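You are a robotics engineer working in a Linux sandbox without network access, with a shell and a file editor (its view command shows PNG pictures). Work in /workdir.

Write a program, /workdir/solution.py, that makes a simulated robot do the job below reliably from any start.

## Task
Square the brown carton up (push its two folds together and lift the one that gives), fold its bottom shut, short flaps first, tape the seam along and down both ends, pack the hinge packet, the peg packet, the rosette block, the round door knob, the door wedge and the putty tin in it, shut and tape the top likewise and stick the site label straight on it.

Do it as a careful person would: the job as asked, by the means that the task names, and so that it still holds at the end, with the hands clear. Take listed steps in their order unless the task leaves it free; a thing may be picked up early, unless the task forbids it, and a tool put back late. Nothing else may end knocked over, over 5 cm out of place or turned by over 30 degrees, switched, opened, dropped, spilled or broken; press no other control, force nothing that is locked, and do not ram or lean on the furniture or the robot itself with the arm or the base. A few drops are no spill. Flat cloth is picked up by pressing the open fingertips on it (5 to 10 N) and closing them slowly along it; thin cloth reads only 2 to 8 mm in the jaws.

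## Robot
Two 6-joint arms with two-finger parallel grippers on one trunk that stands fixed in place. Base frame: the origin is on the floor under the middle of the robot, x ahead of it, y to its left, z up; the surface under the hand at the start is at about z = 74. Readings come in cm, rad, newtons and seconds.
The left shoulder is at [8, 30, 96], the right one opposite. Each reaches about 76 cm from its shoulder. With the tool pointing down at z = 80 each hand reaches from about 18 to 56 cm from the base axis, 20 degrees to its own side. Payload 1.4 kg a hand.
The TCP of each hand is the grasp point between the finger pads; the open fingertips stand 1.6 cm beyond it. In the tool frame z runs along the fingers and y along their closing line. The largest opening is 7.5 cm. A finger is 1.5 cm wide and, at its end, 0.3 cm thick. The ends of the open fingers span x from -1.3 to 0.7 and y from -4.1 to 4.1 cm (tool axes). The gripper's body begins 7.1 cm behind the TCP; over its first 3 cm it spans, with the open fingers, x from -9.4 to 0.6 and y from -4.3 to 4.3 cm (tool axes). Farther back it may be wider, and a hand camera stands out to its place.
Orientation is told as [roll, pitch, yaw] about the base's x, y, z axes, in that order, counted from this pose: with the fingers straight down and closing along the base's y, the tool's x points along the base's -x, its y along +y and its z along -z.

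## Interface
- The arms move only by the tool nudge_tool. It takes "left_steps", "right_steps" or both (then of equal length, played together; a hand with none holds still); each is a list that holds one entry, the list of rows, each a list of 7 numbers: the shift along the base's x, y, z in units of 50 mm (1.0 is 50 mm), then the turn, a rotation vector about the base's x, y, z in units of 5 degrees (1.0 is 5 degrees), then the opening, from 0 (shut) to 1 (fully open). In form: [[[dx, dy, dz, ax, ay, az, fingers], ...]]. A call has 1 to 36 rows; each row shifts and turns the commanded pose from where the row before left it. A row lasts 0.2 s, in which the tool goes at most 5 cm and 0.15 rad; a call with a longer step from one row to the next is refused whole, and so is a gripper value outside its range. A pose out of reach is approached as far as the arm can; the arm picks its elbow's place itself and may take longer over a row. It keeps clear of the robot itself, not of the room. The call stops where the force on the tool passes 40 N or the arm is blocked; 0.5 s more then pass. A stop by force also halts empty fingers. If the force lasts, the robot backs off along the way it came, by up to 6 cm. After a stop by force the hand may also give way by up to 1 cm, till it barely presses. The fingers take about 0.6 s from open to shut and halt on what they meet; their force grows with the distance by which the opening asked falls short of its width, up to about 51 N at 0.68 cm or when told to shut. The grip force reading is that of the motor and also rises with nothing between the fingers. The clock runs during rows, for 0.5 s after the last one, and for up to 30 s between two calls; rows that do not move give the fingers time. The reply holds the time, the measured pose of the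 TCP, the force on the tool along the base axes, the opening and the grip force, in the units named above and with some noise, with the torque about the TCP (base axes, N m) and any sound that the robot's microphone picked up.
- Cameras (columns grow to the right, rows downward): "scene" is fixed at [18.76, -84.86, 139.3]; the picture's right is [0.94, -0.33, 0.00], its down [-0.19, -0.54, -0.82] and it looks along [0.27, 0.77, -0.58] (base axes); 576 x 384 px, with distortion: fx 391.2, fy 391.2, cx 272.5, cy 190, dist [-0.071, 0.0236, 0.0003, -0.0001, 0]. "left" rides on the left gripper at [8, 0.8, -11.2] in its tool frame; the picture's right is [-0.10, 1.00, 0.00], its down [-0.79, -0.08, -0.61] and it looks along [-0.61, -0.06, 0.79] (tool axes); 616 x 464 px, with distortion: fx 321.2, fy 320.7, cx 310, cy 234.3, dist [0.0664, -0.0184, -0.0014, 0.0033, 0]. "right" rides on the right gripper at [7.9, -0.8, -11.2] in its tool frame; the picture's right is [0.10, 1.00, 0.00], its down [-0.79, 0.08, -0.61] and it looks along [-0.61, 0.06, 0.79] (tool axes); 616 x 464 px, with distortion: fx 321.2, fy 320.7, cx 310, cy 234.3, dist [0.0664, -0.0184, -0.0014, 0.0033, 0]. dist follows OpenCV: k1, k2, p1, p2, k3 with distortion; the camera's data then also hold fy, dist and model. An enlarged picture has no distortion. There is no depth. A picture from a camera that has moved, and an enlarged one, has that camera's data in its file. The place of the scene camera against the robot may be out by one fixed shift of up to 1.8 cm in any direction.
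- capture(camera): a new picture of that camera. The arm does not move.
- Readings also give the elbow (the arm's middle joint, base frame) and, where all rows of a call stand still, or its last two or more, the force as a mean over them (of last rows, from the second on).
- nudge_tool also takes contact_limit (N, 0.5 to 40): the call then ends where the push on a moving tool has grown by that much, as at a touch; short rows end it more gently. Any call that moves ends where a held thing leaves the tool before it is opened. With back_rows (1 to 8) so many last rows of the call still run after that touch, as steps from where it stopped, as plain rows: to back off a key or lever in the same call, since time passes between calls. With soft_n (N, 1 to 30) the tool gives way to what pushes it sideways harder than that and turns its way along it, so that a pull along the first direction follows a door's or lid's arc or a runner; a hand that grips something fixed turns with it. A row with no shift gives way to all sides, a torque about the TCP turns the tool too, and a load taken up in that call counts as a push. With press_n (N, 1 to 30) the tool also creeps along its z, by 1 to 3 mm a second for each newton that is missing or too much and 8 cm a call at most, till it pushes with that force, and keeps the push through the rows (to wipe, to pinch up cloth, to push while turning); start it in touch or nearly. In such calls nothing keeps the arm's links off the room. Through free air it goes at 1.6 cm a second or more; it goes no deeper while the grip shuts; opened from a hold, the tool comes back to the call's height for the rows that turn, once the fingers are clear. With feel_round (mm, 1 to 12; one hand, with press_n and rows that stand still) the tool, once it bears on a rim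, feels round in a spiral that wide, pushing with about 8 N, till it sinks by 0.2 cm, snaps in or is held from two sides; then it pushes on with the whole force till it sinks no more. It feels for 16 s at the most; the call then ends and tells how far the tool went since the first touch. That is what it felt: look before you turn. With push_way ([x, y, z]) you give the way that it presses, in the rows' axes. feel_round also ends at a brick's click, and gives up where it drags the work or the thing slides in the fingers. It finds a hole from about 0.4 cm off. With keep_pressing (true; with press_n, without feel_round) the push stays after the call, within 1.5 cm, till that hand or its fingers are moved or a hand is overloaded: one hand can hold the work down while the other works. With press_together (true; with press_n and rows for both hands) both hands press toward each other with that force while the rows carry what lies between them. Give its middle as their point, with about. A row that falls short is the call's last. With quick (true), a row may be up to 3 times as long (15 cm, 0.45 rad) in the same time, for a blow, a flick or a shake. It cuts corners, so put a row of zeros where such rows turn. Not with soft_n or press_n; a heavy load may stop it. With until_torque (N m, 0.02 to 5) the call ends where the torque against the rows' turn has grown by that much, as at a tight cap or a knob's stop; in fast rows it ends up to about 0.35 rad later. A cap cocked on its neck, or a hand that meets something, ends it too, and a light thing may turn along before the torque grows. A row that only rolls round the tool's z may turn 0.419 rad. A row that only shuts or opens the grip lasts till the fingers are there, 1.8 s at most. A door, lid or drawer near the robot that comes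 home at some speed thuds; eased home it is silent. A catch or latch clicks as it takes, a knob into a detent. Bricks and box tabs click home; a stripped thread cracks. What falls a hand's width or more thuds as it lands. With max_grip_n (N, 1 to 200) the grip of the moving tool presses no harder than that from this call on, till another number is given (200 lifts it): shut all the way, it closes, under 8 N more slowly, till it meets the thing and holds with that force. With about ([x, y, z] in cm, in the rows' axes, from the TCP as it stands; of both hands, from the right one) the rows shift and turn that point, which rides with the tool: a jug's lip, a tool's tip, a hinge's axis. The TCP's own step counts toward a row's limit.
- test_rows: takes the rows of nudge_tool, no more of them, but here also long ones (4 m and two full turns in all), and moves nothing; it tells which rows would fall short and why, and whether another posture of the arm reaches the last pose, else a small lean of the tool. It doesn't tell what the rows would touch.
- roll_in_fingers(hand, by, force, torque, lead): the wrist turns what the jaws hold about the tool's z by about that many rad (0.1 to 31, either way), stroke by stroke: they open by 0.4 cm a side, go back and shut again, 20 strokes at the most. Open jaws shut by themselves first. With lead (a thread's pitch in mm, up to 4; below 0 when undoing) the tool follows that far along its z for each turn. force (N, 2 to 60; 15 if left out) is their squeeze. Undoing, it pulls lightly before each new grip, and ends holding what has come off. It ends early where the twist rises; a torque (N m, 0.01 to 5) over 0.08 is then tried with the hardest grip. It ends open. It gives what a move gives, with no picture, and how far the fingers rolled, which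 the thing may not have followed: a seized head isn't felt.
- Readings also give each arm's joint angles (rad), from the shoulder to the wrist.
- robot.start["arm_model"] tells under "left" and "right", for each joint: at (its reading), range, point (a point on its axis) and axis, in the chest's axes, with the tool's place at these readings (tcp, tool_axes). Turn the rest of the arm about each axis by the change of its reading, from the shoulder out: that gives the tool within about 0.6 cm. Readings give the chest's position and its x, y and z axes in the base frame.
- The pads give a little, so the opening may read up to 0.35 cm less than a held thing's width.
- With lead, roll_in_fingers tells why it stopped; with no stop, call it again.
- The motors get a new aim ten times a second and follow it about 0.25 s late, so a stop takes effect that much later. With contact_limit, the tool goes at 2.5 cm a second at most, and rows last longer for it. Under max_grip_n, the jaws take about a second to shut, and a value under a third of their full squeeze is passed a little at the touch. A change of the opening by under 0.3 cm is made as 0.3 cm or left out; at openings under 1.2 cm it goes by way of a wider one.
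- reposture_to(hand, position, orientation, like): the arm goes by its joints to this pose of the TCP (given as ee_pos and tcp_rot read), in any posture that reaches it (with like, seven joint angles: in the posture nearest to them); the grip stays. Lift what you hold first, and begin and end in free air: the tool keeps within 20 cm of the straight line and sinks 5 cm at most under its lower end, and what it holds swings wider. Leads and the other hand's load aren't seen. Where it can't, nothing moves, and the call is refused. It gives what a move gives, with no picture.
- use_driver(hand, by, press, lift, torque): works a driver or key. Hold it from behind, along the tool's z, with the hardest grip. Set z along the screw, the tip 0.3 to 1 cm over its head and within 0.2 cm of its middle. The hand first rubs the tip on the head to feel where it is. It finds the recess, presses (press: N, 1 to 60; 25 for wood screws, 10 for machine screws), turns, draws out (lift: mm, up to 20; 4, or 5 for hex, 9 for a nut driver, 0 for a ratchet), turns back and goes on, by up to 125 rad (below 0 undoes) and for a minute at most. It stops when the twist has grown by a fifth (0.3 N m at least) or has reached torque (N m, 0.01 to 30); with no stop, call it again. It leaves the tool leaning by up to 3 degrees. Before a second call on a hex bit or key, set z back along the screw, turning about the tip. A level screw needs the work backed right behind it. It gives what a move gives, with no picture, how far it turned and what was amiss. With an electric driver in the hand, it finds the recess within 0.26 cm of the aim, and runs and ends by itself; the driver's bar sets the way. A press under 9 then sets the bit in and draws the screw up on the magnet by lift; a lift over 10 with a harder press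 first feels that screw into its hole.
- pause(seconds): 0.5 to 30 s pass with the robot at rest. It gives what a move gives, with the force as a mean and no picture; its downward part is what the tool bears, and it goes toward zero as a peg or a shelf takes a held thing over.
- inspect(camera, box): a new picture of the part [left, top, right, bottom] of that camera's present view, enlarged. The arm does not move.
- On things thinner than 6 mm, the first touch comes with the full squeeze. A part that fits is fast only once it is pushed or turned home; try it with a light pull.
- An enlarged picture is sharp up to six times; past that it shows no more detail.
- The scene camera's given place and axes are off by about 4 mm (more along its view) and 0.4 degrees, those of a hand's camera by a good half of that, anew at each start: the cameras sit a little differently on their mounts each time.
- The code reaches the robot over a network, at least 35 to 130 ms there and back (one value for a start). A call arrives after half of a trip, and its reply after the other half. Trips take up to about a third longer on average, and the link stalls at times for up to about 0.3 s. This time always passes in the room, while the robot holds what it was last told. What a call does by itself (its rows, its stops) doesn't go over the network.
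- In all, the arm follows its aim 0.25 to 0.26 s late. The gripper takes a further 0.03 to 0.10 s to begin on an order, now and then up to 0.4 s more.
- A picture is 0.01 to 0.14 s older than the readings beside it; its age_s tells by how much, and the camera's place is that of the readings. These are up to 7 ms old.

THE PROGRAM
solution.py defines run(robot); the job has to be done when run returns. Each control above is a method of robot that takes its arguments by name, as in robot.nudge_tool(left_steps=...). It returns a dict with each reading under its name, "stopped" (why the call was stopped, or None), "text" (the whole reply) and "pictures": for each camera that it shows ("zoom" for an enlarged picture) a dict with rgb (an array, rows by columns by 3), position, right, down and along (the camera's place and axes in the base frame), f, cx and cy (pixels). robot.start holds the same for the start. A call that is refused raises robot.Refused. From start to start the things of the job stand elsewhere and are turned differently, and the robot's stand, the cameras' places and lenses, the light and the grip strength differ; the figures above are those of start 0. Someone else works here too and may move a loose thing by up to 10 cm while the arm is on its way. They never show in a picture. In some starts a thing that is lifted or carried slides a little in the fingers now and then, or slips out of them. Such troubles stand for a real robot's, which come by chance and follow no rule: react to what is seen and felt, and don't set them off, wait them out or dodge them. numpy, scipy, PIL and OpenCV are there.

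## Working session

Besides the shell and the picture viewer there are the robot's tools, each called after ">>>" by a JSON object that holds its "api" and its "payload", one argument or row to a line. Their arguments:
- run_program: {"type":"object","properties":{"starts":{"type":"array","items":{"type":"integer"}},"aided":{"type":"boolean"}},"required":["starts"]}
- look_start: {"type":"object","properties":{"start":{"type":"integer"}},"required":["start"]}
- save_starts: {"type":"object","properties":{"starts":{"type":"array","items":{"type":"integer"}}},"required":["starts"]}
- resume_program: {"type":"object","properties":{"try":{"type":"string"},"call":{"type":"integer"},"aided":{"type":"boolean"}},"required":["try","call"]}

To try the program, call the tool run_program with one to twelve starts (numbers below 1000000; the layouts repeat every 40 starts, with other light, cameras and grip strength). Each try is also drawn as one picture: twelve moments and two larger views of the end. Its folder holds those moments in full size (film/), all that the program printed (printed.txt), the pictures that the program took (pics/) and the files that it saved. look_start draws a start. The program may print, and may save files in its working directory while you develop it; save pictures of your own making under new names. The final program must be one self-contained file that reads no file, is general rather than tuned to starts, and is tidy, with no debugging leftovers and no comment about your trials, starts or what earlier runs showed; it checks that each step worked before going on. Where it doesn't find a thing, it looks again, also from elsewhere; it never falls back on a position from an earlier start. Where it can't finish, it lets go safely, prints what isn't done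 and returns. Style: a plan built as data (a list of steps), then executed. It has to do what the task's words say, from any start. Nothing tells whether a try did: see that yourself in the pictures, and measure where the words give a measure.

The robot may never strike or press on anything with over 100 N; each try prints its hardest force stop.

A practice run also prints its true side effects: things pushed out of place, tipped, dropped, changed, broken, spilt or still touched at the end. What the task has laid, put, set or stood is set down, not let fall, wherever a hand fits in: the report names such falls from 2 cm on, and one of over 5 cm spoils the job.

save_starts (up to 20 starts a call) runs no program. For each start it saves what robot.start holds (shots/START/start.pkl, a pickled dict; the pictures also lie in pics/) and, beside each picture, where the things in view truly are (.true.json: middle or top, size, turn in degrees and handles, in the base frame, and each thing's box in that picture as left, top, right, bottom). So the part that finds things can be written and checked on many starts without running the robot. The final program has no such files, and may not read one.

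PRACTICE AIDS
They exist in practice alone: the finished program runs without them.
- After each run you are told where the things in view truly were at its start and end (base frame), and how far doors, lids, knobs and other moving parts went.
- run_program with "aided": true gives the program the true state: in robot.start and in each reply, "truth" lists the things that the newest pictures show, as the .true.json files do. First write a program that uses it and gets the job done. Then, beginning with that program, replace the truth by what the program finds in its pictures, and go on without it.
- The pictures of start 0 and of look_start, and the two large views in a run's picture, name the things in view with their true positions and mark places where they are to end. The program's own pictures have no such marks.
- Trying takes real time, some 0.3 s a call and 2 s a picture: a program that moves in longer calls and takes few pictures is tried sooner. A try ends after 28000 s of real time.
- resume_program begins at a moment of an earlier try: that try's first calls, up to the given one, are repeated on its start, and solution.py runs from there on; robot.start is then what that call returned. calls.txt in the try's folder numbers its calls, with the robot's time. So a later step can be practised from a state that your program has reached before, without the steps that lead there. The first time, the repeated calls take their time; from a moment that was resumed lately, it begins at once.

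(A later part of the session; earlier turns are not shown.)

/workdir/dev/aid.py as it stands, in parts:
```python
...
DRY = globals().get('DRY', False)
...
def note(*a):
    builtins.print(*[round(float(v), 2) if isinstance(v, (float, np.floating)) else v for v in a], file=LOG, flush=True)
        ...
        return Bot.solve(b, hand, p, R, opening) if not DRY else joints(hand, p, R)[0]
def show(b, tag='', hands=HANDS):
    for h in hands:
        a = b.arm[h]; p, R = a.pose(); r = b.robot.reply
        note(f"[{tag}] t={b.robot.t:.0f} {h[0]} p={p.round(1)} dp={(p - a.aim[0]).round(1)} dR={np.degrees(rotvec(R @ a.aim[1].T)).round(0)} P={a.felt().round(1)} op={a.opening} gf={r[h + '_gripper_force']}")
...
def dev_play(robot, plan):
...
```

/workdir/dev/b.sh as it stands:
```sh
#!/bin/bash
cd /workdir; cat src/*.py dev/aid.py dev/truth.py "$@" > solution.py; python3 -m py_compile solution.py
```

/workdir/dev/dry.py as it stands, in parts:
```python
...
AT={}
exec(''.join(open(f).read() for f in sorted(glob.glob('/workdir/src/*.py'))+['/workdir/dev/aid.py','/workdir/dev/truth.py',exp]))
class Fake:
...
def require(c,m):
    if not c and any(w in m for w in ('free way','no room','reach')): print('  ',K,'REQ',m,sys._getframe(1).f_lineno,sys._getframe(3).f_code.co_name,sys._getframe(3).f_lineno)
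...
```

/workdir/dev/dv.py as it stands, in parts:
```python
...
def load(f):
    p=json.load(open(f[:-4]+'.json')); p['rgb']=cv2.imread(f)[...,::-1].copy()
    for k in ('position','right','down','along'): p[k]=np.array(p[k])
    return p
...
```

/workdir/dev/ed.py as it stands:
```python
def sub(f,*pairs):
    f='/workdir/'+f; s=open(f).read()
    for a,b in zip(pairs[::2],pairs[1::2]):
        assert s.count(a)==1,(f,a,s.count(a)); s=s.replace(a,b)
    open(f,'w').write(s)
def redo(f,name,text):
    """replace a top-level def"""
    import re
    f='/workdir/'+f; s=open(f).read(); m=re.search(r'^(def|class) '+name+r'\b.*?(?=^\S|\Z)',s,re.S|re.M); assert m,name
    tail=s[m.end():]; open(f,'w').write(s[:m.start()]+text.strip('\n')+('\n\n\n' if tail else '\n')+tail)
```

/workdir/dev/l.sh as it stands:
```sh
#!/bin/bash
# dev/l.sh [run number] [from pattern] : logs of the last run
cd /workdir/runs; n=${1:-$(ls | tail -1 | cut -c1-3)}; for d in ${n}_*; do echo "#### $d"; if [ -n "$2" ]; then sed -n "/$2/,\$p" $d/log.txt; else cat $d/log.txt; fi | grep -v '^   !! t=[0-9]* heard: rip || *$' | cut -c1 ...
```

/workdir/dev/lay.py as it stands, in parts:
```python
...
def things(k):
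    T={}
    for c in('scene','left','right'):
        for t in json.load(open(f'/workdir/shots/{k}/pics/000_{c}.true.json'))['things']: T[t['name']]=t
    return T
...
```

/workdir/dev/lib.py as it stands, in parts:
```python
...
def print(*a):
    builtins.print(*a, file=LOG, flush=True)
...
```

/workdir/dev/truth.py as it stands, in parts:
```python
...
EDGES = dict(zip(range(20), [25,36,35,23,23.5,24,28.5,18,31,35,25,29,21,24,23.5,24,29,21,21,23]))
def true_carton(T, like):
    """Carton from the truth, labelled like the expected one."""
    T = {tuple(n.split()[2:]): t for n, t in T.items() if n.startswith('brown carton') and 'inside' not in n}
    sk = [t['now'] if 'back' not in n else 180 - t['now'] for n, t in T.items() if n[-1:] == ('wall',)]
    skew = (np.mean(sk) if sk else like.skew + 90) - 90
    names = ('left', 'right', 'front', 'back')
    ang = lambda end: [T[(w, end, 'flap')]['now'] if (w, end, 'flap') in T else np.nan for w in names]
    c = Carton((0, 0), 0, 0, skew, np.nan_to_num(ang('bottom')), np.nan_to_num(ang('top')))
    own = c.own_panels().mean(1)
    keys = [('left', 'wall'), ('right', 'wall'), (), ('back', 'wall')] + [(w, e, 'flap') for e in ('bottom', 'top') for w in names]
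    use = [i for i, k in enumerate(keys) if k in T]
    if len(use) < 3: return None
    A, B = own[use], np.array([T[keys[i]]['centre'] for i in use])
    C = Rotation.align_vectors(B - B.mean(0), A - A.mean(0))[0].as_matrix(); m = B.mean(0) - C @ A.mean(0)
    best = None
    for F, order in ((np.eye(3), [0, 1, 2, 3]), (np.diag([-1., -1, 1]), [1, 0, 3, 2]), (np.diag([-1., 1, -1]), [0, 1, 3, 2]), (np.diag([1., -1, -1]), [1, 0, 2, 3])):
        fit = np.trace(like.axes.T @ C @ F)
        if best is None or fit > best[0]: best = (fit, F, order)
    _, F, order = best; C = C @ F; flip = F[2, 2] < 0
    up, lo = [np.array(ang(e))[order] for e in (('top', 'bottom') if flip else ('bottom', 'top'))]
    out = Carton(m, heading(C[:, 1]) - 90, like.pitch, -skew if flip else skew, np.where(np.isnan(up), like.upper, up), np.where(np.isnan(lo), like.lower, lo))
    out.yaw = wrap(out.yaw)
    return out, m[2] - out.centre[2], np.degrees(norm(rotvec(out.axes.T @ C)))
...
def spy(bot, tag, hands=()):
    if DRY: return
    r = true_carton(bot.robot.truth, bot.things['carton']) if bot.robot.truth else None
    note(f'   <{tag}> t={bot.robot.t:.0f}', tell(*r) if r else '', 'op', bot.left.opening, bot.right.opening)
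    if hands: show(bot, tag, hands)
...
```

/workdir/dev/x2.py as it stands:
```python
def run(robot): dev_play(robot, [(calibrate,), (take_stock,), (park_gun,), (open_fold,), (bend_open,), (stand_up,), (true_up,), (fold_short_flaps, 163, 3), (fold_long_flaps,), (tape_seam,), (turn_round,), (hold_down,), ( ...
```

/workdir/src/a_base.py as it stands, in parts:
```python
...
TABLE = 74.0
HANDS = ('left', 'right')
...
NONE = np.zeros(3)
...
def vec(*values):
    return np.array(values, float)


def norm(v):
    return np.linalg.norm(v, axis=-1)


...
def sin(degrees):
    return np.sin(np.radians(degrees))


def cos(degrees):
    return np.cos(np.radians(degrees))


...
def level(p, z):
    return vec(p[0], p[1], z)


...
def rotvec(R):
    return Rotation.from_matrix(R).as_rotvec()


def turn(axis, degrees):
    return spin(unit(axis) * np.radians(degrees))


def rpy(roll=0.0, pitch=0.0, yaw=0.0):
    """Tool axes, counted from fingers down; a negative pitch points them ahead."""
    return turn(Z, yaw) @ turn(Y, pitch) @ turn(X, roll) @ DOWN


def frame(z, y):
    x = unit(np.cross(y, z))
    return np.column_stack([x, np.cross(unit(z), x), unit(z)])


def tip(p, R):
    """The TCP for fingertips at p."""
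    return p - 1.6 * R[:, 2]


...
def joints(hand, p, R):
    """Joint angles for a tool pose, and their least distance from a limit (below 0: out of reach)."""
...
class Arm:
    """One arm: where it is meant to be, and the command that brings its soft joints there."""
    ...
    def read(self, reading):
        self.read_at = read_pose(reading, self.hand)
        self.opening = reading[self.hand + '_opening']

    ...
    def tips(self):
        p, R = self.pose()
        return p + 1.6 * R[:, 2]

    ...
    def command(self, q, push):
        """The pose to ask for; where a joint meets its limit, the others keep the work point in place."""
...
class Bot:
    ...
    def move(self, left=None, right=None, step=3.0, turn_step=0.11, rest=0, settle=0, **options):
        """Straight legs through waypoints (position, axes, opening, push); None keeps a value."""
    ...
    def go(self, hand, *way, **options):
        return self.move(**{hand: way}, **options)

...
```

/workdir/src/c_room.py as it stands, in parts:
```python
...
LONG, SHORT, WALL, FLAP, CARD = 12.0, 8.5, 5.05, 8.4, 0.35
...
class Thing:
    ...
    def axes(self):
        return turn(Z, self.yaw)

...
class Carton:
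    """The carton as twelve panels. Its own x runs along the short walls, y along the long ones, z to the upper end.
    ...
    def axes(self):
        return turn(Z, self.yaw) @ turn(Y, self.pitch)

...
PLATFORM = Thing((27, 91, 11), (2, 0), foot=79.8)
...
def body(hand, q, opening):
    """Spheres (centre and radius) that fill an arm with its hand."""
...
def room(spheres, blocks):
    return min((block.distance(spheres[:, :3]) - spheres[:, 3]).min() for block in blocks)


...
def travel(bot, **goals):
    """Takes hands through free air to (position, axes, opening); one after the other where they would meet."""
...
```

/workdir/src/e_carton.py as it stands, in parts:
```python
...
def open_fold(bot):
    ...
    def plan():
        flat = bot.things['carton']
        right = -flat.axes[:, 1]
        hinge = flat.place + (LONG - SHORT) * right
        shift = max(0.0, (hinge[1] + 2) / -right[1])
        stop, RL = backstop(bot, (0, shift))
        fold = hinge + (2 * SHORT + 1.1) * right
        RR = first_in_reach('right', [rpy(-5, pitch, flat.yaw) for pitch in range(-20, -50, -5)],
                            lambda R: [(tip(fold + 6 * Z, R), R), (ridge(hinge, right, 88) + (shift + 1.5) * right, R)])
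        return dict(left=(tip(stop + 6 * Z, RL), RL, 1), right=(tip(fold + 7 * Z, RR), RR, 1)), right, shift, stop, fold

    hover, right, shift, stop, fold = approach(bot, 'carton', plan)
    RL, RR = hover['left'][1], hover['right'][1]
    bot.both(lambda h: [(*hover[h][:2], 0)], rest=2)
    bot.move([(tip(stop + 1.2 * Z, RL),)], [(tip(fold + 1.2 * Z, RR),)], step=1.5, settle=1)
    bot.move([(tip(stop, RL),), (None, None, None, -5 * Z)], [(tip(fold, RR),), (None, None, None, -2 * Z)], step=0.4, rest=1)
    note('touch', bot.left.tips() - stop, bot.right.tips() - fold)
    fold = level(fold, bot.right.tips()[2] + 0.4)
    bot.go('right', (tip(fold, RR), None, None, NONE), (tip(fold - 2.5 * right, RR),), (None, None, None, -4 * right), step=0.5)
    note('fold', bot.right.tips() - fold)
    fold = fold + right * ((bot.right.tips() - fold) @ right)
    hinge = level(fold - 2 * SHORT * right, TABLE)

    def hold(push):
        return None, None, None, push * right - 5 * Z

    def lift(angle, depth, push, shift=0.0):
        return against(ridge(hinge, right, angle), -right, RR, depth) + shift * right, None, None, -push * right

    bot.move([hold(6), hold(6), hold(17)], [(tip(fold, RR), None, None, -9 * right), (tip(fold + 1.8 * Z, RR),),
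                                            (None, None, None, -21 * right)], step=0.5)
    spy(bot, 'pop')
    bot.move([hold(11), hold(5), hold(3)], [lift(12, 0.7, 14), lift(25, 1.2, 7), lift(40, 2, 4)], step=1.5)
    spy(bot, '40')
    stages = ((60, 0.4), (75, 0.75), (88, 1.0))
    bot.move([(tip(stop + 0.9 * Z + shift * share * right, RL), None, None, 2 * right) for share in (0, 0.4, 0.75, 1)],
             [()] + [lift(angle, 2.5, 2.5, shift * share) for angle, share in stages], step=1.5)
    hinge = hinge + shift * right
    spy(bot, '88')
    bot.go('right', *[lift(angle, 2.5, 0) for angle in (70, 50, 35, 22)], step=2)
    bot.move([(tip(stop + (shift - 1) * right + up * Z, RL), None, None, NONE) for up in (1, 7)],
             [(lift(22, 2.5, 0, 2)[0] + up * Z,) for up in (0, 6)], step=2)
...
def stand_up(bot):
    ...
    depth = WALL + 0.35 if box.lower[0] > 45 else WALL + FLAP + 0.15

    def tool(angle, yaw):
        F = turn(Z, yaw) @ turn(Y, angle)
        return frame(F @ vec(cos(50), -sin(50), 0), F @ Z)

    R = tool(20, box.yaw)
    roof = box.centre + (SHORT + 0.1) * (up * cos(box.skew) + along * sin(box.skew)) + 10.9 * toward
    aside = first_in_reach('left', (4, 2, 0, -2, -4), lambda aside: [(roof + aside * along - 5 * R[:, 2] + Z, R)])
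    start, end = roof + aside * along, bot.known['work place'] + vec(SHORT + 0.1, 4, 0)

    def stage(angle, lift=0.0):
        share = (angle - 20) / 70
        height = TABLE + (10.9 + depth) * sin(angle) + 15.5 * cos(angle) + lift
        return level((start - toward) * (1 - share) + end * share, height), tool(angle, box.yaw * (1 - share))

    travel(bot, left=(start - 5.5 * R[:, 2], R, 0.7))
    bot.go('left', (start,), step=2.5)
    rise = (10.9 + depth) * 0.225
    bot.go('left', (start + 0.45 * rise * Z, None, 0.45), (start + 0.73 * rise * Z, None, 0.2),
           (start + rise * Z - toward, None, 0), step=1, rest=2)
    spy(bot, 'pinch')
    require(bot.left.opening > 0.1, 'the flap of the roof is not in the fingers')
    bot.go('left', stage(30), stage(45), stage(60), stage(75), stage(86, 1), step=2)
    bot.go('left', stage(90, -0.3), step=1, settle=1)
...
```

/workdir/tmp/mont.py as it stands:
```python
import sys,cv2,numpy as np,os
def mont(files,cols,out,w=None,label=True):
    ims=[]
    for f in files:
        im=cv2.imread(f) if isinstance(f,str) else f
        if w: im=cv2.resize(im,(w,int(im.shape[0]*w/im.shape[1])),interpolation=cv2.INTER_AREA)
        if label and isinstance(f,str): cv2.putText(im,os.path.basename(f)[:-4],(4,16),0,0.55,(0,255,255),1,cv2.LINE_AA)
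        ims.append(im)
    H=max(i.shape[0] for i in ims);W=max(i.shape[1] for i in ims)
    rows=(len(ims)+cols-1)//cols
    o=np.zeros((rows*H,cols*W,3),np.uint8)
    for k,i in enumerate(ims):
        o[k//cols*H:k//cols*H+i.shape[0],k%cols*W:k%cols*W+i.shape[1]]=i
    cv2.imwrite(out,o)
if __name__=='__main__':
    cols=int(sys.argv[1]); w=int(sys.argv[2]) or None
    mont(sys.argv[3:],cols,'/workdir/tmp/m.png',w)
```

```bash
cd /workdir && W=190 dev/l.sh "" '== 2'
```

```text
#### 061_start0
== 2 park_gun t=67.9 call=51 cpu=1
touch [ 0.1   0.27 -0.3 ] [ 0.67 -0.09  0.18]
fold [0.77 1.72 0.22]
   <pop> t=85 xy=[43.6 -4.1] yaw=0 skew=-80 up=[0 0 0 0] lo=[0 0 0 0] op 0.0 0.0
   <40> t=87 xy=[43.7 -3.1] yaw=1 skew=-53 up=[0 0 0 0] lo=[0 0 0 0] DZ=-1.4 TILT=8 op 0.0 0.0
   <88> t=91 xy=[43.4  1.6] yaw=2 skew=-2 up=[0 0 0 0] lo=[4 0 0 0] DZ=-2.6 TILT=16 op 0.0 0.0
   seen xy=[43.  -3.4] yaw=-1 skew=-68 up=[0 0 0 0] lo=[1 0 0 0] DZ=-0.3 TILT=5
== 3 open_fold t=97.2 call=66 cpu=0
   <90> t=106 xy=[43.2  2.1] yaw=-1 skew=-1 up=[0 0 0 0] lo=[4 0 0 0] DZ=-2.0 TILT=15 op 0.0 5.08
   <press> t=109 xy=[43.1 -1.9] yaw=-2 skew=3 up=[0 0 0 0] lo=[4 0 0 0] DZ=-2.0 TILT=15 op 0.0 5.12
   <139> t=115 xy=[43.   2.2] yaw=3 skew=31 up=[0 0 0 0] lo=[4 0 0 0] DZ=-0.1 TILT=5 op 0.0 5.02
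   seen xy=[43.  -3.7] yaw=1 skew=-15 up=[0 0 0 0] lo=[4 0 0 0]
== 4 bend_open t=123.0 call=80 cpu=0
   <pinch> t=131 xy=[44.8 -6. ] yaw=-1 skew=-39 up=[ 0 -1  0  2] lo=[4 0 0 0] DZ=0.4 TILT=2 op 0.0 7.5
FAILED in 5 stand_up t=131 Trouble('the flap of the roof is not in the fingers')  | require:26 < stand_up:858
[fail] t=131 l p=[33.1 -4.3 96.4] dp=[ 0.1 -0.1  0.2] dR=[ 0. -1. -1.] P=[-0.9  0.7  0.2] op=0.0 gf=39.5
[fail] t=131 r p=[ 29.5 -23.1 107.6] dp=[0.2 0.  0.5] dR=[-0. -2.  0.] P=[ 0.9  0.4 -1.2] op=7.5 gf=0.0
#### 061_start1
== 2 park_gun t=74.4 call=51 cpu=1
touch [0.2  0.21 0.16] [ 0.33 -0.32 -0.13]
fold [0.14 1.93 0.03]
   <pop> t=91 xy=[52.5 -0.8] yaw=8 skew=-88 up=[0 0 0 0] lo=[0 0 0 0] DZ=0.7 TILT=1 op 0.0 0.0
   <40> t=93 xy=[51.7  4.7] yaw=6 skew=-88 up=[0 0 0 0] lo=[0 0 0 0] DZ=0.4 TILT=1 op 0.0 0.0
   <88> t=96 xy=[51.6  5.8] yaw=5 skew=-88 up=[0 0 0 0] lo=[0 0 0 0] DZ=0.4 TILT=0 op 0.0 0.0
   seen xy=[51.4  6.6] yaw=3 skew=-88 up=[0 0 0 0] lo=[0 0 0 0] DZ=0.3 TILT=1
FAILED in 3 open_fold t=104 Trouble('the fold has not given')  | require:26 < open_fold:797
[fail] t=104 l p=[ 38.5  19.9 101.9] dp=[-0.1 -0.2  0.1] dR=[-1.  1.  0.] P=[ 1.1 -0.1 -1.5] op=7.49 gf=0.1
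[fail] t=104 r p=[ 39.3 -19.4 102.1] dp=[ 0.6 -0.2  0.3] dR=[ 0. -2. -0.] P=[ 0.2  1.2 -1.1] op=7.49 gf=0.0
#### 061_start5
== 2 park_gun t=71.3 call=51 cpu=1
touch [ 0.06  0.23 -0.  ] [0.49 0.44 0.89]
fold [-0.    4.82  0.67]
   <pop> t=87 xy=[47.2 16.6] yaw=8 skew=-88 up=[0 0 0 0] lo=[0 0 0 0] op 0.0 0.0
FAILED in 3 open_fold t=87 Trouble('the right hand cannot reach [48.  5. 84.]')  | require:26 < solve:281 < solve:1211 < move:265 < open_fold:786
[fail] t=87 l p=[45.  35.2 75.5] dp=[-0.5 -6.   0. ] dR=[-12.   3.   2.] P=[-0.7 -4.8 -0.2] op=0.0 gf=39.9
[fail] t=87 r p=[45.7 16.3 82.6] dp=[-2.  13.7  4. ] dR=[25. -2.  7.] P=[-0.9 -0.4  5.7] op=0.0 gf=43.2
#### 061_start8
== 2 park_gun t=69.2 call=51 cpu=1
touch [-0.38  0.18 -0.28] [ 0.39  0.03 -0.12]
fold [-0.06  1.74 -0.15]
   <pop> t=84 xy=[44.3 -0.6] yaw=23 skew=-88 up=[0 0 0 0] lo=[0 0 0 0] DZ=0.8 TILT=2 op 0.0 0.0
   <40> t=86 xy=[44.1  0.4] yaw=23 skew=-53 up=[0 0 0 0] lo=[0 0 0 0] DZ=-1.3 TILT=7 op 0.0 0.0
   <88> t=89 xy=[42.2  4.5] yaw=24 skew=-3 up=[0 0 0 0] lo=[0 0 0 0] DZ=-2.3 TILT=17 op 0.0 0.0
   seen xy=[44.2  0. ] yaw=21 skew=-69 up=[0 0 0 0] lo=[0 0 0 0] DZ=-0.3 TILT=5
== 3 open_fold t=97.0 call=66 cpu=0
   <90> t=108 xy=[42.1  5.5] yaw=21 skew=-1 up=[0 0 0 0] lo=[4 0 0 0] DZ=-2.0 TILT=15 op 0.0 5.06
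   <press> t=112 xy=[44.8 -1. ] yaw=21 skew=2 up=[0 0 0 0] lo=[2 0 0 0] DZ=-2.0 TILT=15 op 0.0 5.08
   <139> t=117 xy=[43.6  1.7] yaw=18 skew=31 up=[0 0 0 0] lo=[2 0 0 0] DZ=-0.0 TILT=6 op 0.0 5.02
   seen xy=[45.9 -4. ] yaw=22 skew=-16 up=[0 0 0 0] lo=[1 0 0 0]
== 4 bend_open t=126.1 call=80 cpu=0
   <pinch> t=134 xy=[47.2 -5.6] yaw=22 skew=-36 up=[ 0 -1  1  2] lo=[1 0 0 0] DZ=0.4 TILT=2 op 0.0 7.5
FAILED in 5 stand_up t=134 Trouble('the flap of the roof is not in the fingers')  | require:26 < stand_up:858
[fail] t=134 l p=[36.2 -6.5 96.6] dp=[ 0.1 -0.3  0.4] dR=[-1. -1. -0.] P=[-0.4  0.6  0.1] op=0.0 gf=37.8
[fail] t=134 r p=[ 32.6 -24.  107.4] dp=[ 0.6 -0.1  0.3] dR=[-0. -2.  0.] P=[-0.2  0.6 -0.6] op=7.5 gf=0.0
```

```bash
cd /workdir && cat > tmp/e.py <<'E'
import sys; sys.path.insert(0,'/workdir/dev')
from ed import *
sub('src/e_carton.py',
'fold = hinge + (2 * SHORT + 1.1) * right','fold = hinge + (2 * SHORT + 2.2) * right',
'(None, None, None, -5 * Z)], [(tip(fold, RR),), (None, None, None, -2 * Z)], step=0.4, rest=1)',
'(None, None, None, -5 * Z)], [(tip(fold, RR),), (None, None, None, -2.5 * Z)], step=0.4, rest=1)',
'''    fold = level(fold, bot.right.tips()[2] + 0.4)
    bot.go('right', (tip(fold, RR), None, None, NONE), (tip(fold - 2.5 * right, RR),), (None, None, None, -4 * right), step=0.5)
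''','''    require(max(arm.tips()[2] for arm in bot.arm.values()) < TABLE + 0.75, 'a hand has not come down beside its fold')
    fold = level(fold, bot.right.tips()[2] + 0.35)
    bot.move([(None, None, None, 3 * right - 16 * Z)],
             [(tip(fold, RR), None, None, NONE), (tip(fold - 3.2 * right, RR),), (None, None, None, -4 * right)], step=0.5)
''',
'return None, None, None, push * right - 5 * Z','return None, None, None, push * right - 16 * Z',
'''    bot.move([hold(6), hold(6), hold(17)], [(tip(fold, RR), None, None, -9 * right), (tip(fold + 1.8 * Z, RR),),
                                            (None, None, None, -21 * right)], step=0.5)
''','''    bot.move([hold(6), hold(6), hold(14)], [(tip(fold, RR), None, None, -9 * right), (tip(fold + 1.8 * Z, RR),),
                                            (None, None, None, -23 * right)], step=0.5)
    show(bot, 'pop')
''',
'''    bot.move([hold(11), hold(5), hold(3)], [lift(12, 0.7, 14), lift(25, 1.2, 7), lift(40, 2, 4)], step=1.5)
''','''    bot.move([hold(12), hold(6), hold(3), (None, None, None, 2 * right)],
             [lift(12, 0.7, 19), lift(25, 1.2, 8), lift(40, 2, 4)], step=1.5)
''',
"travel(bot, left=(start - 5.5 * R[:, 2], R, 0.7))","travel(bot, left=(start - 9 * R[:, 2], R, 0.7))",
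"[(roof + aside * along - 5 * R[:, 2] + Z, R)]","[(roof + aside * along - 9 * R[:, 2] + Z, R)]")
sub('dev/truth.py','''def true_carton(T, like):
    """Carton from the truth, labelled like the expected one."""
''','''def true_carton(P, like):
    return true_carton_(P.fresh, like) or true_carton_(P.truth, like)
def true_carton_(T, like):
    """Carton from the truth, labelled like the expected one."""
''')
s=open('/workdir/dev/truth.py').read().replace('true_carton(bot.robot.truth,','true_carton(bot.robot,'); open('/workdir/dev/truth.py','w').write(s)
sub('dev/aid.py',"def show(b, tag='', hands=HANDS):\n","def show(b, tag='', hands=HANDS):\n    if DRY: return\n")
E
python3 tmp/e.py && python3 dev/dry.py dev/x2.py 0 1 5 7 8 | grep -E 'open|stand' ; dev/b.sh dev/x2.py
```

```text
  7 open_fold: putty tin 0.6 l [38. 37. 76.] Lopen_fold:17
  7 stand_up: margin -0.01 l [ 25.  28. 110.] q=[-10. -23.  97.  88.  58. -60.] Ltravel:15<watch_carton | platform -0.7 l [26. -7. 92.] Lstand_up:21
  8 open_fold: round door knob 0.7 l [36. 19. 75.] Lopen_fold:17
  8 bend_open: margin -0.12 r [ 52. -19.  97.] q=[  3.  61.  19.  95.  56. -23.] Lbend_open:27
```

>>> {"api": "run_program", "payload": {
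  "starts": [0,1,5],
  "aided": true
}}

```text
start 0: the program ran to its end; ended at 147 s after 96 calls; force stops 0; side effects: none; picture: runs/062_start0/film.png
truly, at the start (base frame, cm): brown carton middle [43.5, 4.0, 74.2], turned -90.0 degrees; hinge packet middle [35.1, 28.1, 75.4], turned -179.0 degrees; brown carton inside top [39.0, 4.0, 82.8], turned -90.0 degrees; peg packet middle [32.9, 41.0, 75.7], turned -21.0 degrees; rosette block middle [62.6, 12.4, 75.2], turned -23.0 degrees; round door knob middle [46.6, 30.4, 75.9], turned 103.0 degrees; door wedge middle [59.4, 23.2, 75.5], turned -88.0 degrees; putty tin middle [63.4, 35.5, 75.7], turned -34.0 degrees; site label middle [42.0, -50.0, 81.5], turned -90.0 degrees; brown carton back bottom flap middle [34.1, -13.0, 75.2], turned to 0.0 degrees (shut 90.0, open 0.0); brown carton front bottom flap middle [34.1, 4.0, 74.2], turned to 0.0 degrees (shut 90.0, open 0.0); brown carton left bottom flap middle [34.5, 7.5, 74.9], turned to 0.0 degrees (shut 90.0, open 0.0); brown carton right bottom flap middle [34.5, -16.5, 74.5], turned to -0.0 degrees (shut 90.0, open 0.0); brown carton back wall middle [43.5, -13.0, 75.2], turned to 178.0 degrees (shut 90.0, open 0.0); brown carton left wall middle [43.5, 7.5, 74.9], turned to 2.0 degrees (shut 90.0, open 0.0); brown carton right wall middle [43.5, -16.5, 74.5], turned to 2.0 degrees (shut 90.0, open 0.0)
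truly, at the end (base frame, cm): brown carton middle [38.8, 7.9, 74.2], turned -122.0 degrees; peg packet middle [32.9, 41.0, 75.7], turned -21.0 degrees; rosette block middle [63.3, 12.3, 75.2], turned -16.0 degrees; door wedge middle [59.4, 23.2, 75.5], turned -88.0 degrees; putty tin middle [63.4, 35.5, 75.7], turned -34.0 degrees; site label middle [42.0, -50.0, 81.5], turned -90.0 degrees; brown carton back bottom flap middle [28.4, 8.9, 91.0], turned to -0.6 degrees (shut 90.0, open 0.0); brown carton back wall middle [36.4, 4.0, 90.9], turned to 105.7 degrees (shut 90.0, open 0.0); brown carton left bottom flap middle [36.3, 21.0, 82.6], turned to 0.5 degrees (shut 90.0, open 0.0); brown carton back top flap middle [44.3, -1.0, 90.9], turned to 0.2 degrees (shut 90.0, open 0.0); brown carton right wall middle [31.1, -4.4, 82.5], turned to 74.3 degrees (shut 90.0, open 0.0); brown carton right top flap middle [38.7, -9.2, 82.5], turned to -1.3 degrees (shut 90.0, open 0.0); brown carton right bottom flap middle [23.5, 0.3, 82.5], turned to -0.0 degrees (shut 90.0, open 0.0); brown carton left wall middle [44.0, 16.3, 82.6], turned to 74.3 degrees (shut 90.0, open 0.0); brown carton front bottom flap middle [30.8, 12.8, 74.3], turned to 1.1 degrees (shut 90.0, open 0.0); brown carton left top flap middle [51.6, 11.5, 82.6], turned to 1.4 degrees (shut 90.0, open 0.0)
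truly, parts that move: brown carton back bottom flap turns from 90 (shut) to 0 (open) degrees: 0 at the start, -1.5 to 8.3 on the way, -0.6 at the end; brown carton front bottom flap turns from 90 (shut) to 0 (open) degrees: 0 at the start, 0 to 1.1 on the way, 1.1 at the end; brown carton left bottom flap turns from 90 (shut) to 0 (open) degrees: 0 at the start, -1.4 to 0.5 on the way, 0.5 at the end; brown carton right bottom flap turns from 90 (shut) to 0 (open) degrees: -0 at the start, -0 to -0 on the way, -0 at the end; brown carton back wall turns from 90 (shut) to 0 (open) degrees: 178 at the start, 45 to 178 on the way, 105.7 at the end; brown carton left wall turns from 90 (shut) to 0 (open) degrees: 2 at the start, 2 to 113.9 on the way, 74.3 at the end; brown carton right wall turns from 90 (shut) to 0 (open) degrees: 2 at the start, 2 to 135 on the way, 74.3 at the end; brown carton back top flap turns from 90 (shut) to 0 (open) degrees: 0 at the start, 0 to 0.2 on the way, 0.2 at the end

start 1: the program ran to its end; ended at 92 s after 62 calls; force stops 0; side effects: site carton left is still touched; picture: runs/062_start1/film.png
truly, at the start (base frame, cm): brown carton middle [51.4, 7.5, 74.2], turned -82.0 degrees; hinge packet middle [55.8, 35.1, 75.4], turned 174.0 degrees; brown carton inside top [47.0, 6.9, 82.8], turned -82.0 degrees; peg packet middle [41.8, 29.2, 75.7], turned 12.0 degrees; rosette block middle [58.8, 25.9, 75.2], turned -161.0 degrees; round door knob middle [71.4, 27.9, 75.9], turned -109.0 degrees; door wedge middle [66.3, 39.3, 75.5], turned -24.0 degrees; putty tin middle [47.2, 49.9, 75.7], turned 116.0 degrees; site label middle [51.7, -48.6, 81.5], turned -111.0 degrees; brown carton front bottom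 flap middle [42.1, 6.2, 74.2], turned to 0.0 degrees (shut 90.0, open 0.0); brown carton back bottom flap middle [44.5, -10.6, 75.2], turned to 0.0 degrees (shut 90.0, open 0.0); brown carton left bottom flap middle [42.0, 9.8, 74.9], turned to 0.0 degrees (shut 90.0, open 0.0); brown carton right bottom flap middle [45.4, -14.0, 74.5], turned to -0.0 degrees (shut 90.0, open 0.0); brown carton back wall middle [53.8, -9.3, 75.2], turned to 178.0 degrees (shut 90.0, open 0.0); brown carton left wall middle [50.9, 11.0, 74.9], turned to 2.0 degrees (shut 90.0, open 0.0); brown carton front top flap middle [60.7, 8.8, 74.2], turned to 0.0 degrees (shut 90.0, open 0.0)
truly, at the end (base frame, cm): brown carton middle [51.4, 7.6, 74.2], turned -82.0 degrees; hinge packet middle [55.8, 35.1, 75.4], turned 174.0 degrees; brown carton inside top [47.0, 7.0, 82.8], turned -82.0 degrees; peg packet middle [41.8, 29.2, 75.7], turned 12.0 degrees; rosette block middle [58.8, 25.9, 75.2], turned -161.0 degrees; round door knob middle [71.4, 27.9, 75.9], turned -109.0 degrees; door wedge middle [66.3, 39.3, 75.5], turned -24.0 degrees; putty tin middle [47.2, 49.9, 75.7], turned 116.0 degrees; site label middle [51.7, -48.6, 81.5], turned -111.0 degrees; brown carton left wall middle [50.9, 11.1, 74.9], turned to 2.0 degrees (shut 90.0, open 0.0); brown carton right bottom flap middle [45.4, -14.0, 74.5], turned to -0.1 degrees (shut 90.0, open 0.0); brown carton back wall middle [53.8, -9.2, 75.2], turned to 178.0 degrees (shut 90.0, open 0.0); brown carton left top flap middle [59.9, 12.3, 74.9], turned to 0.0 degrees (shut 90.0, open 0.0); brown carton left bottom flap middle [42.0, 9.8, 74.9], turned to 0.0 degrees (shut 90.0, open 0.0); brown carton back bottom flap middle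 [44.5, -10.5, 75.1], turned to 0.1 degrees (shut 90.0, open 0.0); brown carton front top flap middle [60.7, 8.9, 74.2], turned to 0.0 degrees (shut 90.0, open 0.0)
truly, parts that move: brown carton front bottom flap turns from 90 (shut) to 0 (open) degrees: 0 at the start, 0 to 0 on the way, 0 at the end; brown carton back bottom flap turns from 90 (shut) to 0 (open) degrees: 0 at the start, 0 to 0.1 on the way, 0.1 at the end; brown carton left bottom flap turns from 90 (shut) to 0 (open) degrees: 0 at the start, 0 to 0 on the way, 0 at the end; brown carton right bottom flap turns from 90 (shut) to 0 (open) degrees: -0 at the start, -0.1 to -0 on the way, -0.1 at the end; brown carton back wall turns from 90 (shut) to 0 (open) degrees: 178 at the start, 178 to 178 on the way, 178 at the end; brown carton left wall turns from 90 (shut) to 0 (open) degrees: 2 at the start, 2 to 2 on the way, 2 at the end; brown carton front top flap turns from 90 (shut) to 0 (open) degrees: 0 at the start, 0 to 0 on the way, 0 at the end; brown carton left top flap turns from 90 (shut) to 0 (open) degrees: 0 at the start, 0 to 0 on the way, 0 at the end

start 5: the program ran to its end; ended at 89 s after 62 calls; force stops 0; side effects: site tape gun on the floor; site carton is still touched; picture: runs/062_start5/film.png
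truly, at the start (base frame, cm): brown carton middle [46.5, 27.8, 74.2], turned -86.0 degrees; hinge packet middle [51.2, 57.0, 75.4], turned 30.0 degrees; brown carton inside top [42.1, 27.4, 82.8], turned -86.0 degrees; peg packet middle [31.3, 47.6, 75.7], turned -11.0 degrees; rosette block middle [37.3, 61.1, 75.2], turned -152.0 degrees; round door knob middle [40.0, 46.9, 75.9], turned -90.0 degrees; door wedge middle [51.2, 46.8, 75.5], turned 162.0 degrees; putty tin middle [67.3, 41.1, 75.7], turned 4.0 degrees; site label middle [41.3, -31.4, 81.5], turned -93.0 degrees; brown carton back bottom flap middle [38.4, 10.1, 75.2], turned to 0.0 degrees (shut 90.0, open 0.0); brown carton back wall middle [47.7, 10.8, 75.2], turned to 178.0 degrees (shut 90.0, open 0.0); blue tape gun middle [46.8, -11.6, 76.9], turned -4.0 degrees; brown carton front bottom flap middle [37.2, 27.1, 74.2], turned to 0.0 degrees (shut 90.0, open 0.0); brown carton left bottom flap middle [37.3, 30.6, 74.9], turned to 0.0 degrees (shut 90.0, open 0.0); brown carton back top flap middle [57.1, 11.5, 75.2], turned to 0.0 degrees (shut 90.0, open 0.0); brown carton left wall middle [46.3, 31.3, 74.9], turned to 2.0 degrees (shut 90.0, open 0.0)
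truly, at the end (base frame, cm): brown carton middle [46.4, 29.6, 74.3], turned -86.0 degrees; hinge packet middle [51.2, 57.0, 75.4], turned 30.0 degrees; brown carton inside top [41.9, 29.3, 83.0], turned -86.0 degrees; peg packet middle [31.3, 47.6, 75.7], turned -11.0 degrees; rosette block middle [37.3, 61.1, 75.2], turned -152.0 degrees; round door knob middle [40.0, 46.9, 75.9], turned -90.0 degrees; door wedge middle [51.2, 46.8, 75.5], turned 162.0 degrees; putty tin middle [67.3, 41.1, 75.7], turned 4.0 degrees; site label middle [41.3, -31.4, 81.5], turned -93.0 degrees; brown carton right wall middle [47.8, 9.2, 74.4], turned to 2.0 degrees (shut 90.0, open 0.0); brown carton left wall middle [46.1, 33.1, 75.0], turned to 2.0 degrees (shut 90.0, open 0.0); brown carton back wall middle [47.5, 12.7, 75.1], turned to 178.0 degrees (shut 90.0, open 0.0); brown carton left bottom flap middle [37.1, 32.5, 75.0], turned to 0.0 degrees (shut 90.0, open 0.0); brown carton right bottom flap middle [38.8, 8.6, 74.4], turned to 0.0 degrees (shut 90.0, open 0.0); brown carton left top flap middle [55.1, 33.8, 75.0], turned to 0.0 degrees (shut 90.0, open 0.0); brown carton back top flap middle [56.9, 13.3, 75.1], turned to 0.0 degrees (shut 90.0, open 0.0)
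truly, parts that move: brown carton back bottom flap turns from 90 (shut) to 0 (open) degrees: 0 at the start, 0 to 0 on the way, 0 at the end; brown carton back wall turns from 90 (shut) to 0 (open) degrees: 178 at the start, 178 to 178 on the way, 178 at the end; brown carton front bottom flap turns from 90 (shut) to 0 (open) degrees: 0 at the start, 0 to 0 on the way, -0 at the end; brown carton left bottom flap turns from 90 (shut) to 0 (open) degrees: 0 at the start, 0 to 0 on the way, 0 at the end; brown carton back top flap turns from 90 (shut) to 0 (open) degrees: 0 at the start, 0 to 0 on the way, 0 at the end; brown carton left wall turns from 90 (shut) to 0 (open) degrees: 2 at the start, 2 to 2 on the way, 2 at the end; brown carton left top flap turns from 90 (shut) to 0 (open) degrees: 0 at the start, 0 to 0 on the way, 0 at the end; brown carton front top flap turns from 90 (shut) to 0 (open) degrees: 0 at the start, 0 to 0 on the way, 0 at the end
```

```bash
cd /workdir && W=190 dev/l.sh "" '== 2'
```

```text
#### 062_start0
== 2 park_gun t=68.2 call=51 cpu=1
touch [ 0.01  0.26 -0.41] [ 0.61 -0.14  0.05]
fold [1.05 2.99 0.43]
[pop] t=85 l p=[43.3 17.3 74.9] dp=[-0.2 -0.2 -0.5] dR=[-1.  0. -0.] P=[ -0.3 -13.2 -14.6] op=0.0 gf=38.9
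[pop] t=85 r p=[ 44.5 -23.2  78.6] dp=[1.6 0.9 0.9] dR=[ 2. -3.  1.] P=[ 0.3 21.2 -2.2] op=0.0 gf=36.7
   <pop> t=85 xy=[43.7 -3.8] yaw=1 skew=-81 up=[0 0 0 0] lo=[0 0 0 0] op 0.0 0.0
   <40> t=89 xy=[43.6 -2.3] yaw=1 skew=-54 up=[0 0 0 0] lo=[0 0 0 0] op 0.0 0.0
   <88> t=92 xy=[43.1  4.6] yaw=2 skew=-3 up=[0 0 0 0] lo=[1 0 0 0] DZ=0.4 TILT=1 op 0.0 0.0
   seen xy=[42.6 -3.3] yaw=-1 skew=-69 up=[0 0 0 0] lo=[0 0 0 0]
== 3 open_fold t=98.9 call=66 cpu=0
   <90> t=108 xy=[42.8  5.3] yaw=-0 skew=-1 up=[0 0 0 0] lo=[3 0 0 0] op 0.0 5.03
   <press> t=111 xy=[42.8 -0.9] yaw=-1 skew=2 up=[0 0 0 0] lo=[3 0 0 0] op 0.0 5.08
   <139> t=117 xy=[42.6  4.4] yaw=-1 skew=45 up=[0 0 0 0] lo=[0 0 0 0] op 0.0 5.02
   seen xy=[42.6 -3.8] yaw=-1 skew=-16 up=[0 0 0 0] lo=[0 0 0 0]
== 4 bend_open t=124.9 call=80 cpu=0
   <pinch> t=133 xy=[42.5 -3.9] yaw=3 skew=-21 up=[ 0  0  1 -1] lo=[0 0 0 0] DZ=3.8 TILT=12 op 3.25 7.5
   <down> t=139 xy=[49.9  3.1] yaw=10 skew=22 up=[0 0 1 3] lo=[0 0 0 0] DZ=7.2 TILT=59 op 3.21 7.5
   seen xy=[37.6  5.9] yaw=-32 skew=16 up=[ 0 -1  0  0] lo=[ 0  0 -1  1] DZ=-5.2 TILT=90
FAILED in 5 stand_up t=147 Trouble('carton tipped')  | require:26 < find_carton:1292 < stand_up:870
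[fail] t=147 l p=[ 24.9  25.1 109. ] dp=[-0.4 -0.5 -0.6] dR=[-1.  2. -2.] P=[-0.4  0.  -1.7] op=7.5 gf=0.0
[fail] t=147 r p=[ 25.6 -13.4 110.3] dp=[0.3 0.2 0.7] dR=[ 1. -2.  1.] P=[ 0.6  1.  -1.8] op=7.5 gf=0.2
#### 062_start1
== 2 park_gun t=74.0 call=51 cpu=1
touch [0.22 0.16 0.19] [ 0.34 -0.27 -0.15]
fold [-0.04  2.93 -0.02]
   !! t=92 stopped in row 12 (right hand): the arm was blocked (hand on something outside); the commanded pose is now the measured one || stopped in row 12 (right hand): the arm was blocked 
FAILED in 3 open_fold t=92 Trouble('a move was stopped')  | require:26 < move:274 < open_fold:785
[fail] t=92 l p=[49.7 20.8 75.8] dp=[0. 0. 0.] dR=[0. 0. 0.] P=[0. 0. 0.] op=0.0 gf=39.5
[fail] t=92 r p=[ 55.  -20.2  77.2] dp=[0. 0. 0.] dR=[0. 0. 0.] P=[0. 0. 0.] op=0.0 gf=39.7
#### 062_start5
== 2 park_gun t=71.2 call=51 cpu=1
touch [0.12 0.22 0.04] [0.45 0.2  0.17]
fold [0.63 3.05 0.55]
   !! t=89 stopped in row 12 (right hand): the arm was blocked (hand on something outside); the commanded pose is now the measured one || stopped in row 12 (right hand): the arm was blocked 
FAILED in 3 open_fold t=89 Trouble('a move was stopped')  | require:26 < move:274 < open_fold:785
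[fail] t=89 l p=[45.6 41.1 75.5] dp=[0. 0. 0.] dR=[0. 0. 0.] P=[0. 0. 0.] op=0.0 gf=40.0
[fail] t=89 r p=[48.8 -0.1 77.4] dp=[0. 0. 0.] dR=[0. 0. 0.] P=[0. 0. 0.] op=0.0 gf=42.9
```

```bash
cd /workdir && grep -h -E 'park|laid|over' runs/062_start5/log.txt | head -4; sed -n '81,92p' runs/062_start0/calls.txt | cut -c1-150; ls runs/062_start0/film | tail -5; python3 tmp/mont.py 2 700 runs/062_start0/film/$(ls runs/062_start0/film | sed -n 11p) runs/062_start5/film/$(ls runs/062_start5/film | sed -n 11p)
cat > tmp/q.py <<'E'
import sys; sys.path.insert(0,'/workdir/dev')
from off import *
st=pickle.load(open('/workdir/shots/0/start.pkl','rb')); a=Arm('right',st)
for tag,p,yaw,F in (('062_0 ok',(44.5,-23.2,78.6),0,23),('062_1 B',(55,-20.2,77.2),8,23),('062_5 B',(48.8,-0.1,77.4),4,23),('061_1 ok',(55,-20.2,77.2),8,21),('061_8 ok',(52.5,-19,77.4),23,21),('058_0 B',(44,-23.2,78),0,28)):
    R=rpy(-5,-20,yaw); q=joints('right',vec(*p),R)[0]; P,Q=a.command(q,turn(Z,yaw)@Y*F)
    print(tag,norm(P-p).round(1),norm(rotvec(Q@R.T)).round(2),joints('right',P,Q)[0]-q)
E
python3 tmp/q.py
```

```text
park 5.0 [ 41.85 -50.74  76.9 ] 30
   <over> t=67  centre err [ 1.7 -0.1 -0.2] rot [-0.  1.  0.]
   <laid> STALE off [2.  0.2 0.2] yaw 1.0 tilt 2
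== 2 park_gun t=71.2 call=51 cpu=1
81 125.0 s capture
82 125.1 s capture
83 125.2 s inspect
84 129.5 s nudge_tool
85 130.9 s nudge_tool
86 133.3 s nudge_tool
87 136.7 s nudge_tool
88 138.1 s nudge_tool
89 139.2 s nudge_tool
90 140.8 s nudge_tool
91 144.9 s nudge_tool
92 146.9 s nudge_tool
07_92s.png
08_108s.png
09_125s.png
10_141s.png
11_147s.png
062_0 ok 12.3 0.47 [ 0.11 -0.01 -0.03 -0.11 -0.4   0.1 ]
062_1 B 14.5 0.46 [ 0.14 -0.01 -0.01 -0.05 -0.41  0.1 ]
062_5 B 17.0 0.55 [ 0.13 -0.03 -0.05 -0.29 -0.35  0.1 ]
061_1 ok 13.3 0.42 [ 0.13 -0.   -0.01 -0.04 -0.37  0.09]
061_8 ok 12.5 0.42 [ 0.12  0.01  0.01  0.07 -0.37  0.09]
058_0 B 14.9 0.57 [ 0.13 -0.01 -0.03 -0.14 -0.49  0.12]
```

View /workdir/tmp/m.png

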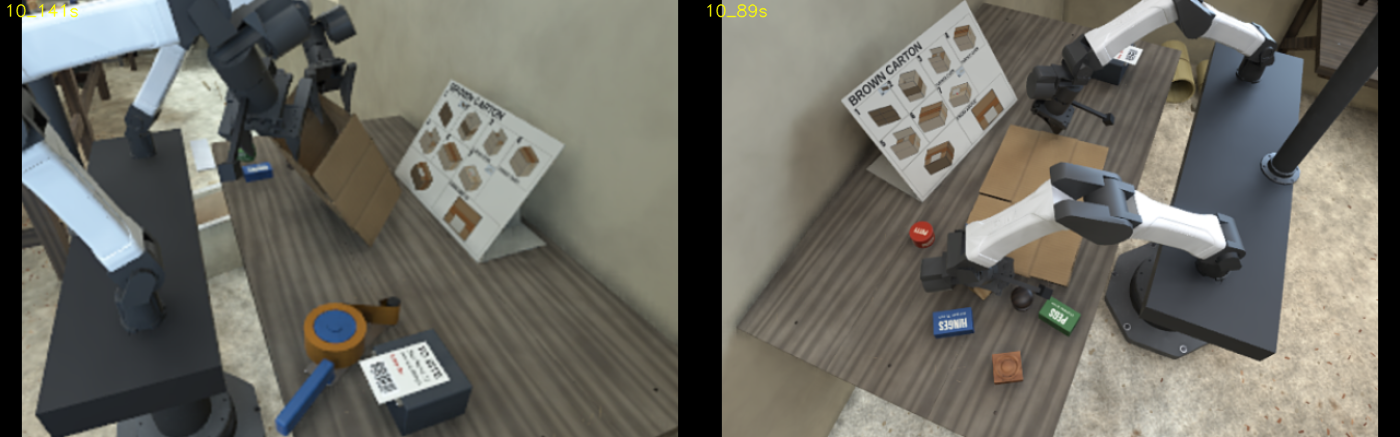

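```bash
cd /workdir && cat > tmp/q.py <<'E'
import sys; sys.path.insert(0,'/workdir/dev')
from off import *
for x,y,yaw in ((39,-4,0),(43,-4,0),(47,-4,0),(53,-4,5),(43,-4,-10),(46,-4,22),(41,-4,27)):
    box=Carton((x,y),yaw,-90,-15); up,along,toward=box.axes.T
    roof=box.centre+8.6*(up*cos(box.skew)+along*sin(box.skew))+10.9*toward
    s=''
    for tilt in (0,10,20):
        best=[]
        for gam in (40,50,60,70):
            for aside in (4,2,0):
                F=turn(Z,yaw)@turn(Y,tilt); R=frame(F@vec(cos(gam),-sin(gam),0),F@Z); m=9;c=9
                for back in (0,8):
                    q,mg=joints('left',roof+aside*along-back*R[:,2],R); m=min(m,mg); c=min(c,room(body('left',q,5)[:-3],[PLATFORM]))
                best.append((min(m*10,c),gam,aside,round(m,2),round(c,1),np.degrees(q).round()))
        b=max(best,key=lambda b:b[0]); s+=f' | {tilt}: g{b[1]} a{b[2]} m{b[3]} c{b[4]}'+(str(b[5]) if tilt==0 else '')
    print(x,yaw,s)
E
python3 tmp/q.py
```

```text
39 0  | 0: g40 a0 m-0.41 c-4.6[  89.   42.  159. -111.  139.  -90.] | 10: g40 a4 m-0.0 c-2.3 | 20: g60 a0 m0.03 c-0.2
43 0  | 0: g40 a0 m-0.39 c-4.4[  80.   42.  158. -110.  130.  -90.] | 10: g50 a0 m-0.11 c-1.1 | 20: g60 a0 m0.1 c1.2
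47 0  | 0: g40 a2 m-0.43 c-4.4[  69.   42.  160. -112.  119.  -90.] | 10: g40 a0 m0.09 c-0.2 | 20: g40 a0 m0.34 c3.3
53 5  | 0: g50 a0 m-0.24 c-2.2[  55.   41.  150. -101.  100.  -90.] | 10: g40 a0 m0.21 c0.6 | 20: g40 a0 m0.54 c5.3
43 -10  | 0: g70 a0 m-0.59 c-2.8[  32.   45.  167. -121.   42.  -90.] | 10: g40 a0 m-0.1 c-1.2 | 20: g40 a0 m0.13 c0.9
46 22  | 0: g50 a4 m-0.19 c-4.4[ 79.  41. 147. -98. 141. -90.] | 10: g40 a0 m0.47 c0.1 | 20: g40 a0 m0.55 c3.4
41 27  | 0: g70 a4 m-0.4 c-4.4[  82.   42.  159. -110.  129.  -90.] | 10: g40 a0 m0.26 c-1.5 | 20: g40 a0 m0.37 c0.5
```

```bash
cd /workdir && cat > dev/x3.py <<'E'
def probe(bot):
    box = bot.things['carton']
    up, along, toward = box.axes.T
    F = turn(Z, box.yaw) @ turn(Y, 20); R = frame(F @ vec(cos(50), -sin(50), 0), F @ Z)
    start = box.centre + (SHORT + 0.1) * (up * cos(box.skew) + along * sin(box.skew)) + 10.9 * toward + 4 * along
    travel(bot, left=(start - 9 * R[:, 2], R, 0.7))
    bot.go('left', (start,), step=2.5); spy(bot, 'at')
    top = start + 7 * Z - 2 * toward
    bot.go('left', (start + 2 * Z, None, 0.45), (top,), step=1, rest=1); spy(bot, 'lifted')
    for k in range(4):
        bot.go('left', (None, None, 0), rest=3); spy(bot, 'shut'); note(bot.robot.reply['left_gripper_force'])
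        bot.go('left', (None, None, 0.45), rest=1); spy(bot, 'open')
    for k in range(2):
        bot.go('left', (None, None, 0), rest=3, max_grip_n=45); spy(bot, 'shut45'); note(bot.robot.reply['left_gripper_force'])
        bot.go('left', (None, None, 0.45), rest=1)
def run(robot): dev_play(robot, [(0,)] * 5 + [(probe,)])
E
dev/b.sh dev/x3.py
```

```text
(no output)
```

>>> {"api": "resume_program", "payload": {
  "try": "062_start0",
  "call": 80,
  "aided": true
}}

```text
start 0: the program ran to its end; ended at 130 s after 2 calls; force stops 0; side effects: site carton back bottom is still touched; picture: runs/063_start0/film.png
truly, at the start (base frame, cm): brown carton middle [43.5, 4.0, 74.2], turned -90.0 degrees; hinge packet middle [35.1, 28.1, 75.4], turned -179.0 degrees; brown carton inside top [39.0, 4.0, 82.8], turned -90.0 degrees; peg packet middle [32.9, 41.0, 75.7], turned -21.0 degrees; rosette block middle [62.6, 12.4, 75.2], turned -23.0 degrees; round door knob middle [46.6, 30.4, 75.9], turned 103.0 degrees; door wedge middle [59.4, 23.2, 75.5], turned -88.0 degrees; putty tin middle [63.4, 35.5, 75.7], turned -34.0 degrees; site label middle [42.0, -50.0, 81.5], turned -90.0 degrees; brown carton back bottom flap middle [34.1, -13.0, 75.2], turned to 0.0 degrees (shut 90.0, open 0.0); brown carton front bottom flap middle [34.1, 4.0, 74.2], turned to 0.0 degrees (shut 90.0, open 0.0); brown carton left bottom flap middle [34.5, 7.5, 74.9], turned to 0.0 degrees (shut 90.0, open 0.0); brown carton right bottom flap middle [34.5, -16.5, 74.5], turned to -0.0 degrees (shut 90.0, open 0.0); brown carton back wall middle [43.5, -13.0, 75.2], turned to 178.0 degrees (shut 90.0, open 0.0); brown carton left wall middle [43.5, 7.5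, 74.9], turned to 2.0 degrees (shut 90.0, open 0.0); brown carton right wall middle [43.5, -16.5, 74.5], turned to 2.0 degrees (shut 90.0, open 0.0)
truly, at the end (base frame, cm): brown carton middle [38.9, 2.5, 74.2], turned -85.0 degrees; hinge packet middle [35.1, 28.1, 75.4], turned -179.0 degrees; peg packet middle [32.9, 41.0, 75.7], turned -21.0 degrees; rosette block middle [62.6, 12.4, 75.2], turned -23.0 degrees; round door knob middle [46.6, 30.4, 75.9], turned 103.0 degrees; door wedge middle [59.4, 23.2, 75.5], turned -88.0 degrees; putty tin middle [63.4, 35.5, 75.7], turned -34.0 degrees; site label middle [42.0, -50.0, 81.5], turned -90.0 degrees; brown carton left bottom flap middle [29.4, 9.3, 81.7], turned to 0.0 degrees (shut 90.0, open 0.0); brown carton back bottom flap middle [30.3, -7.3, 88.8], turned to 1.7 degrees (shut 90.0, open 0.0); brown carton left wall middle [38.3, 10.1, 81.7], turned to 57.6 degrees (shut 90.0, open 0.0); brown carton back wall middle [39.7, -6.6, 88.9], turned to 122.4 degrees (shut 90.0, open 0.0); brown carton front bottom flap middle [29.6, 1.7, 74.3], turned to 1.3 degrees (shut 90.0, open 0.0); brown carton right bottom flap middle [31.3, -14.9, 81.4], turned to 0.0 degrees (shut 90.0, open 0.0); brown carton left top flap middle [47.3, 10.7, 81.6], turned to 1.2 degrees (shut 90.0, open 0.0); brown carton back top flap middle [49.0, -5.8, 88.9], turned to 0.0 degrees (shut 90.0, open 0.0)
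truly, parts that move: brown carton back bottom flap turns from 90 (shut) to 0 (open) degrees: 0 at the start, 0 to 1.7 on the way, 1.7 at the end; brown carton front bottom flap turns from 90 (shut) to 0 (open) degrees: 0 at the start, 0 to 1.3 on the way, 1.3 at the end; brown carton left bottom flap turns from 90 (shut) to 0 (open) degrees: 0 at the start, 0 to 0 on the way, 0 at the end; brown carton right bottom flap turns from 90 (shut) to 0 (open) degrees: -0 at the start, -0 to -0 on the way, 0 at the end; brown carton back wall turns from 90 (shut) to 0 (open) degrees: 178 at the start, 45 to 178 on the way, 122.4 at the end; brown carton left wall turns from 90 (shut) to 0 (open) degrees: 2 at the start, 2 to 96.3 on the way, 57.6 at the end; brown carton right wall turns from 90 (shut) to 0 (open) degrees: 2 at the start, 2 to 135 on the way, 74.4 at the end; brown carton back top flap turns from 90 (shut) to 0 (open) degrees: 0 at the start, 0 to 0 on the way, 0 at the end
```

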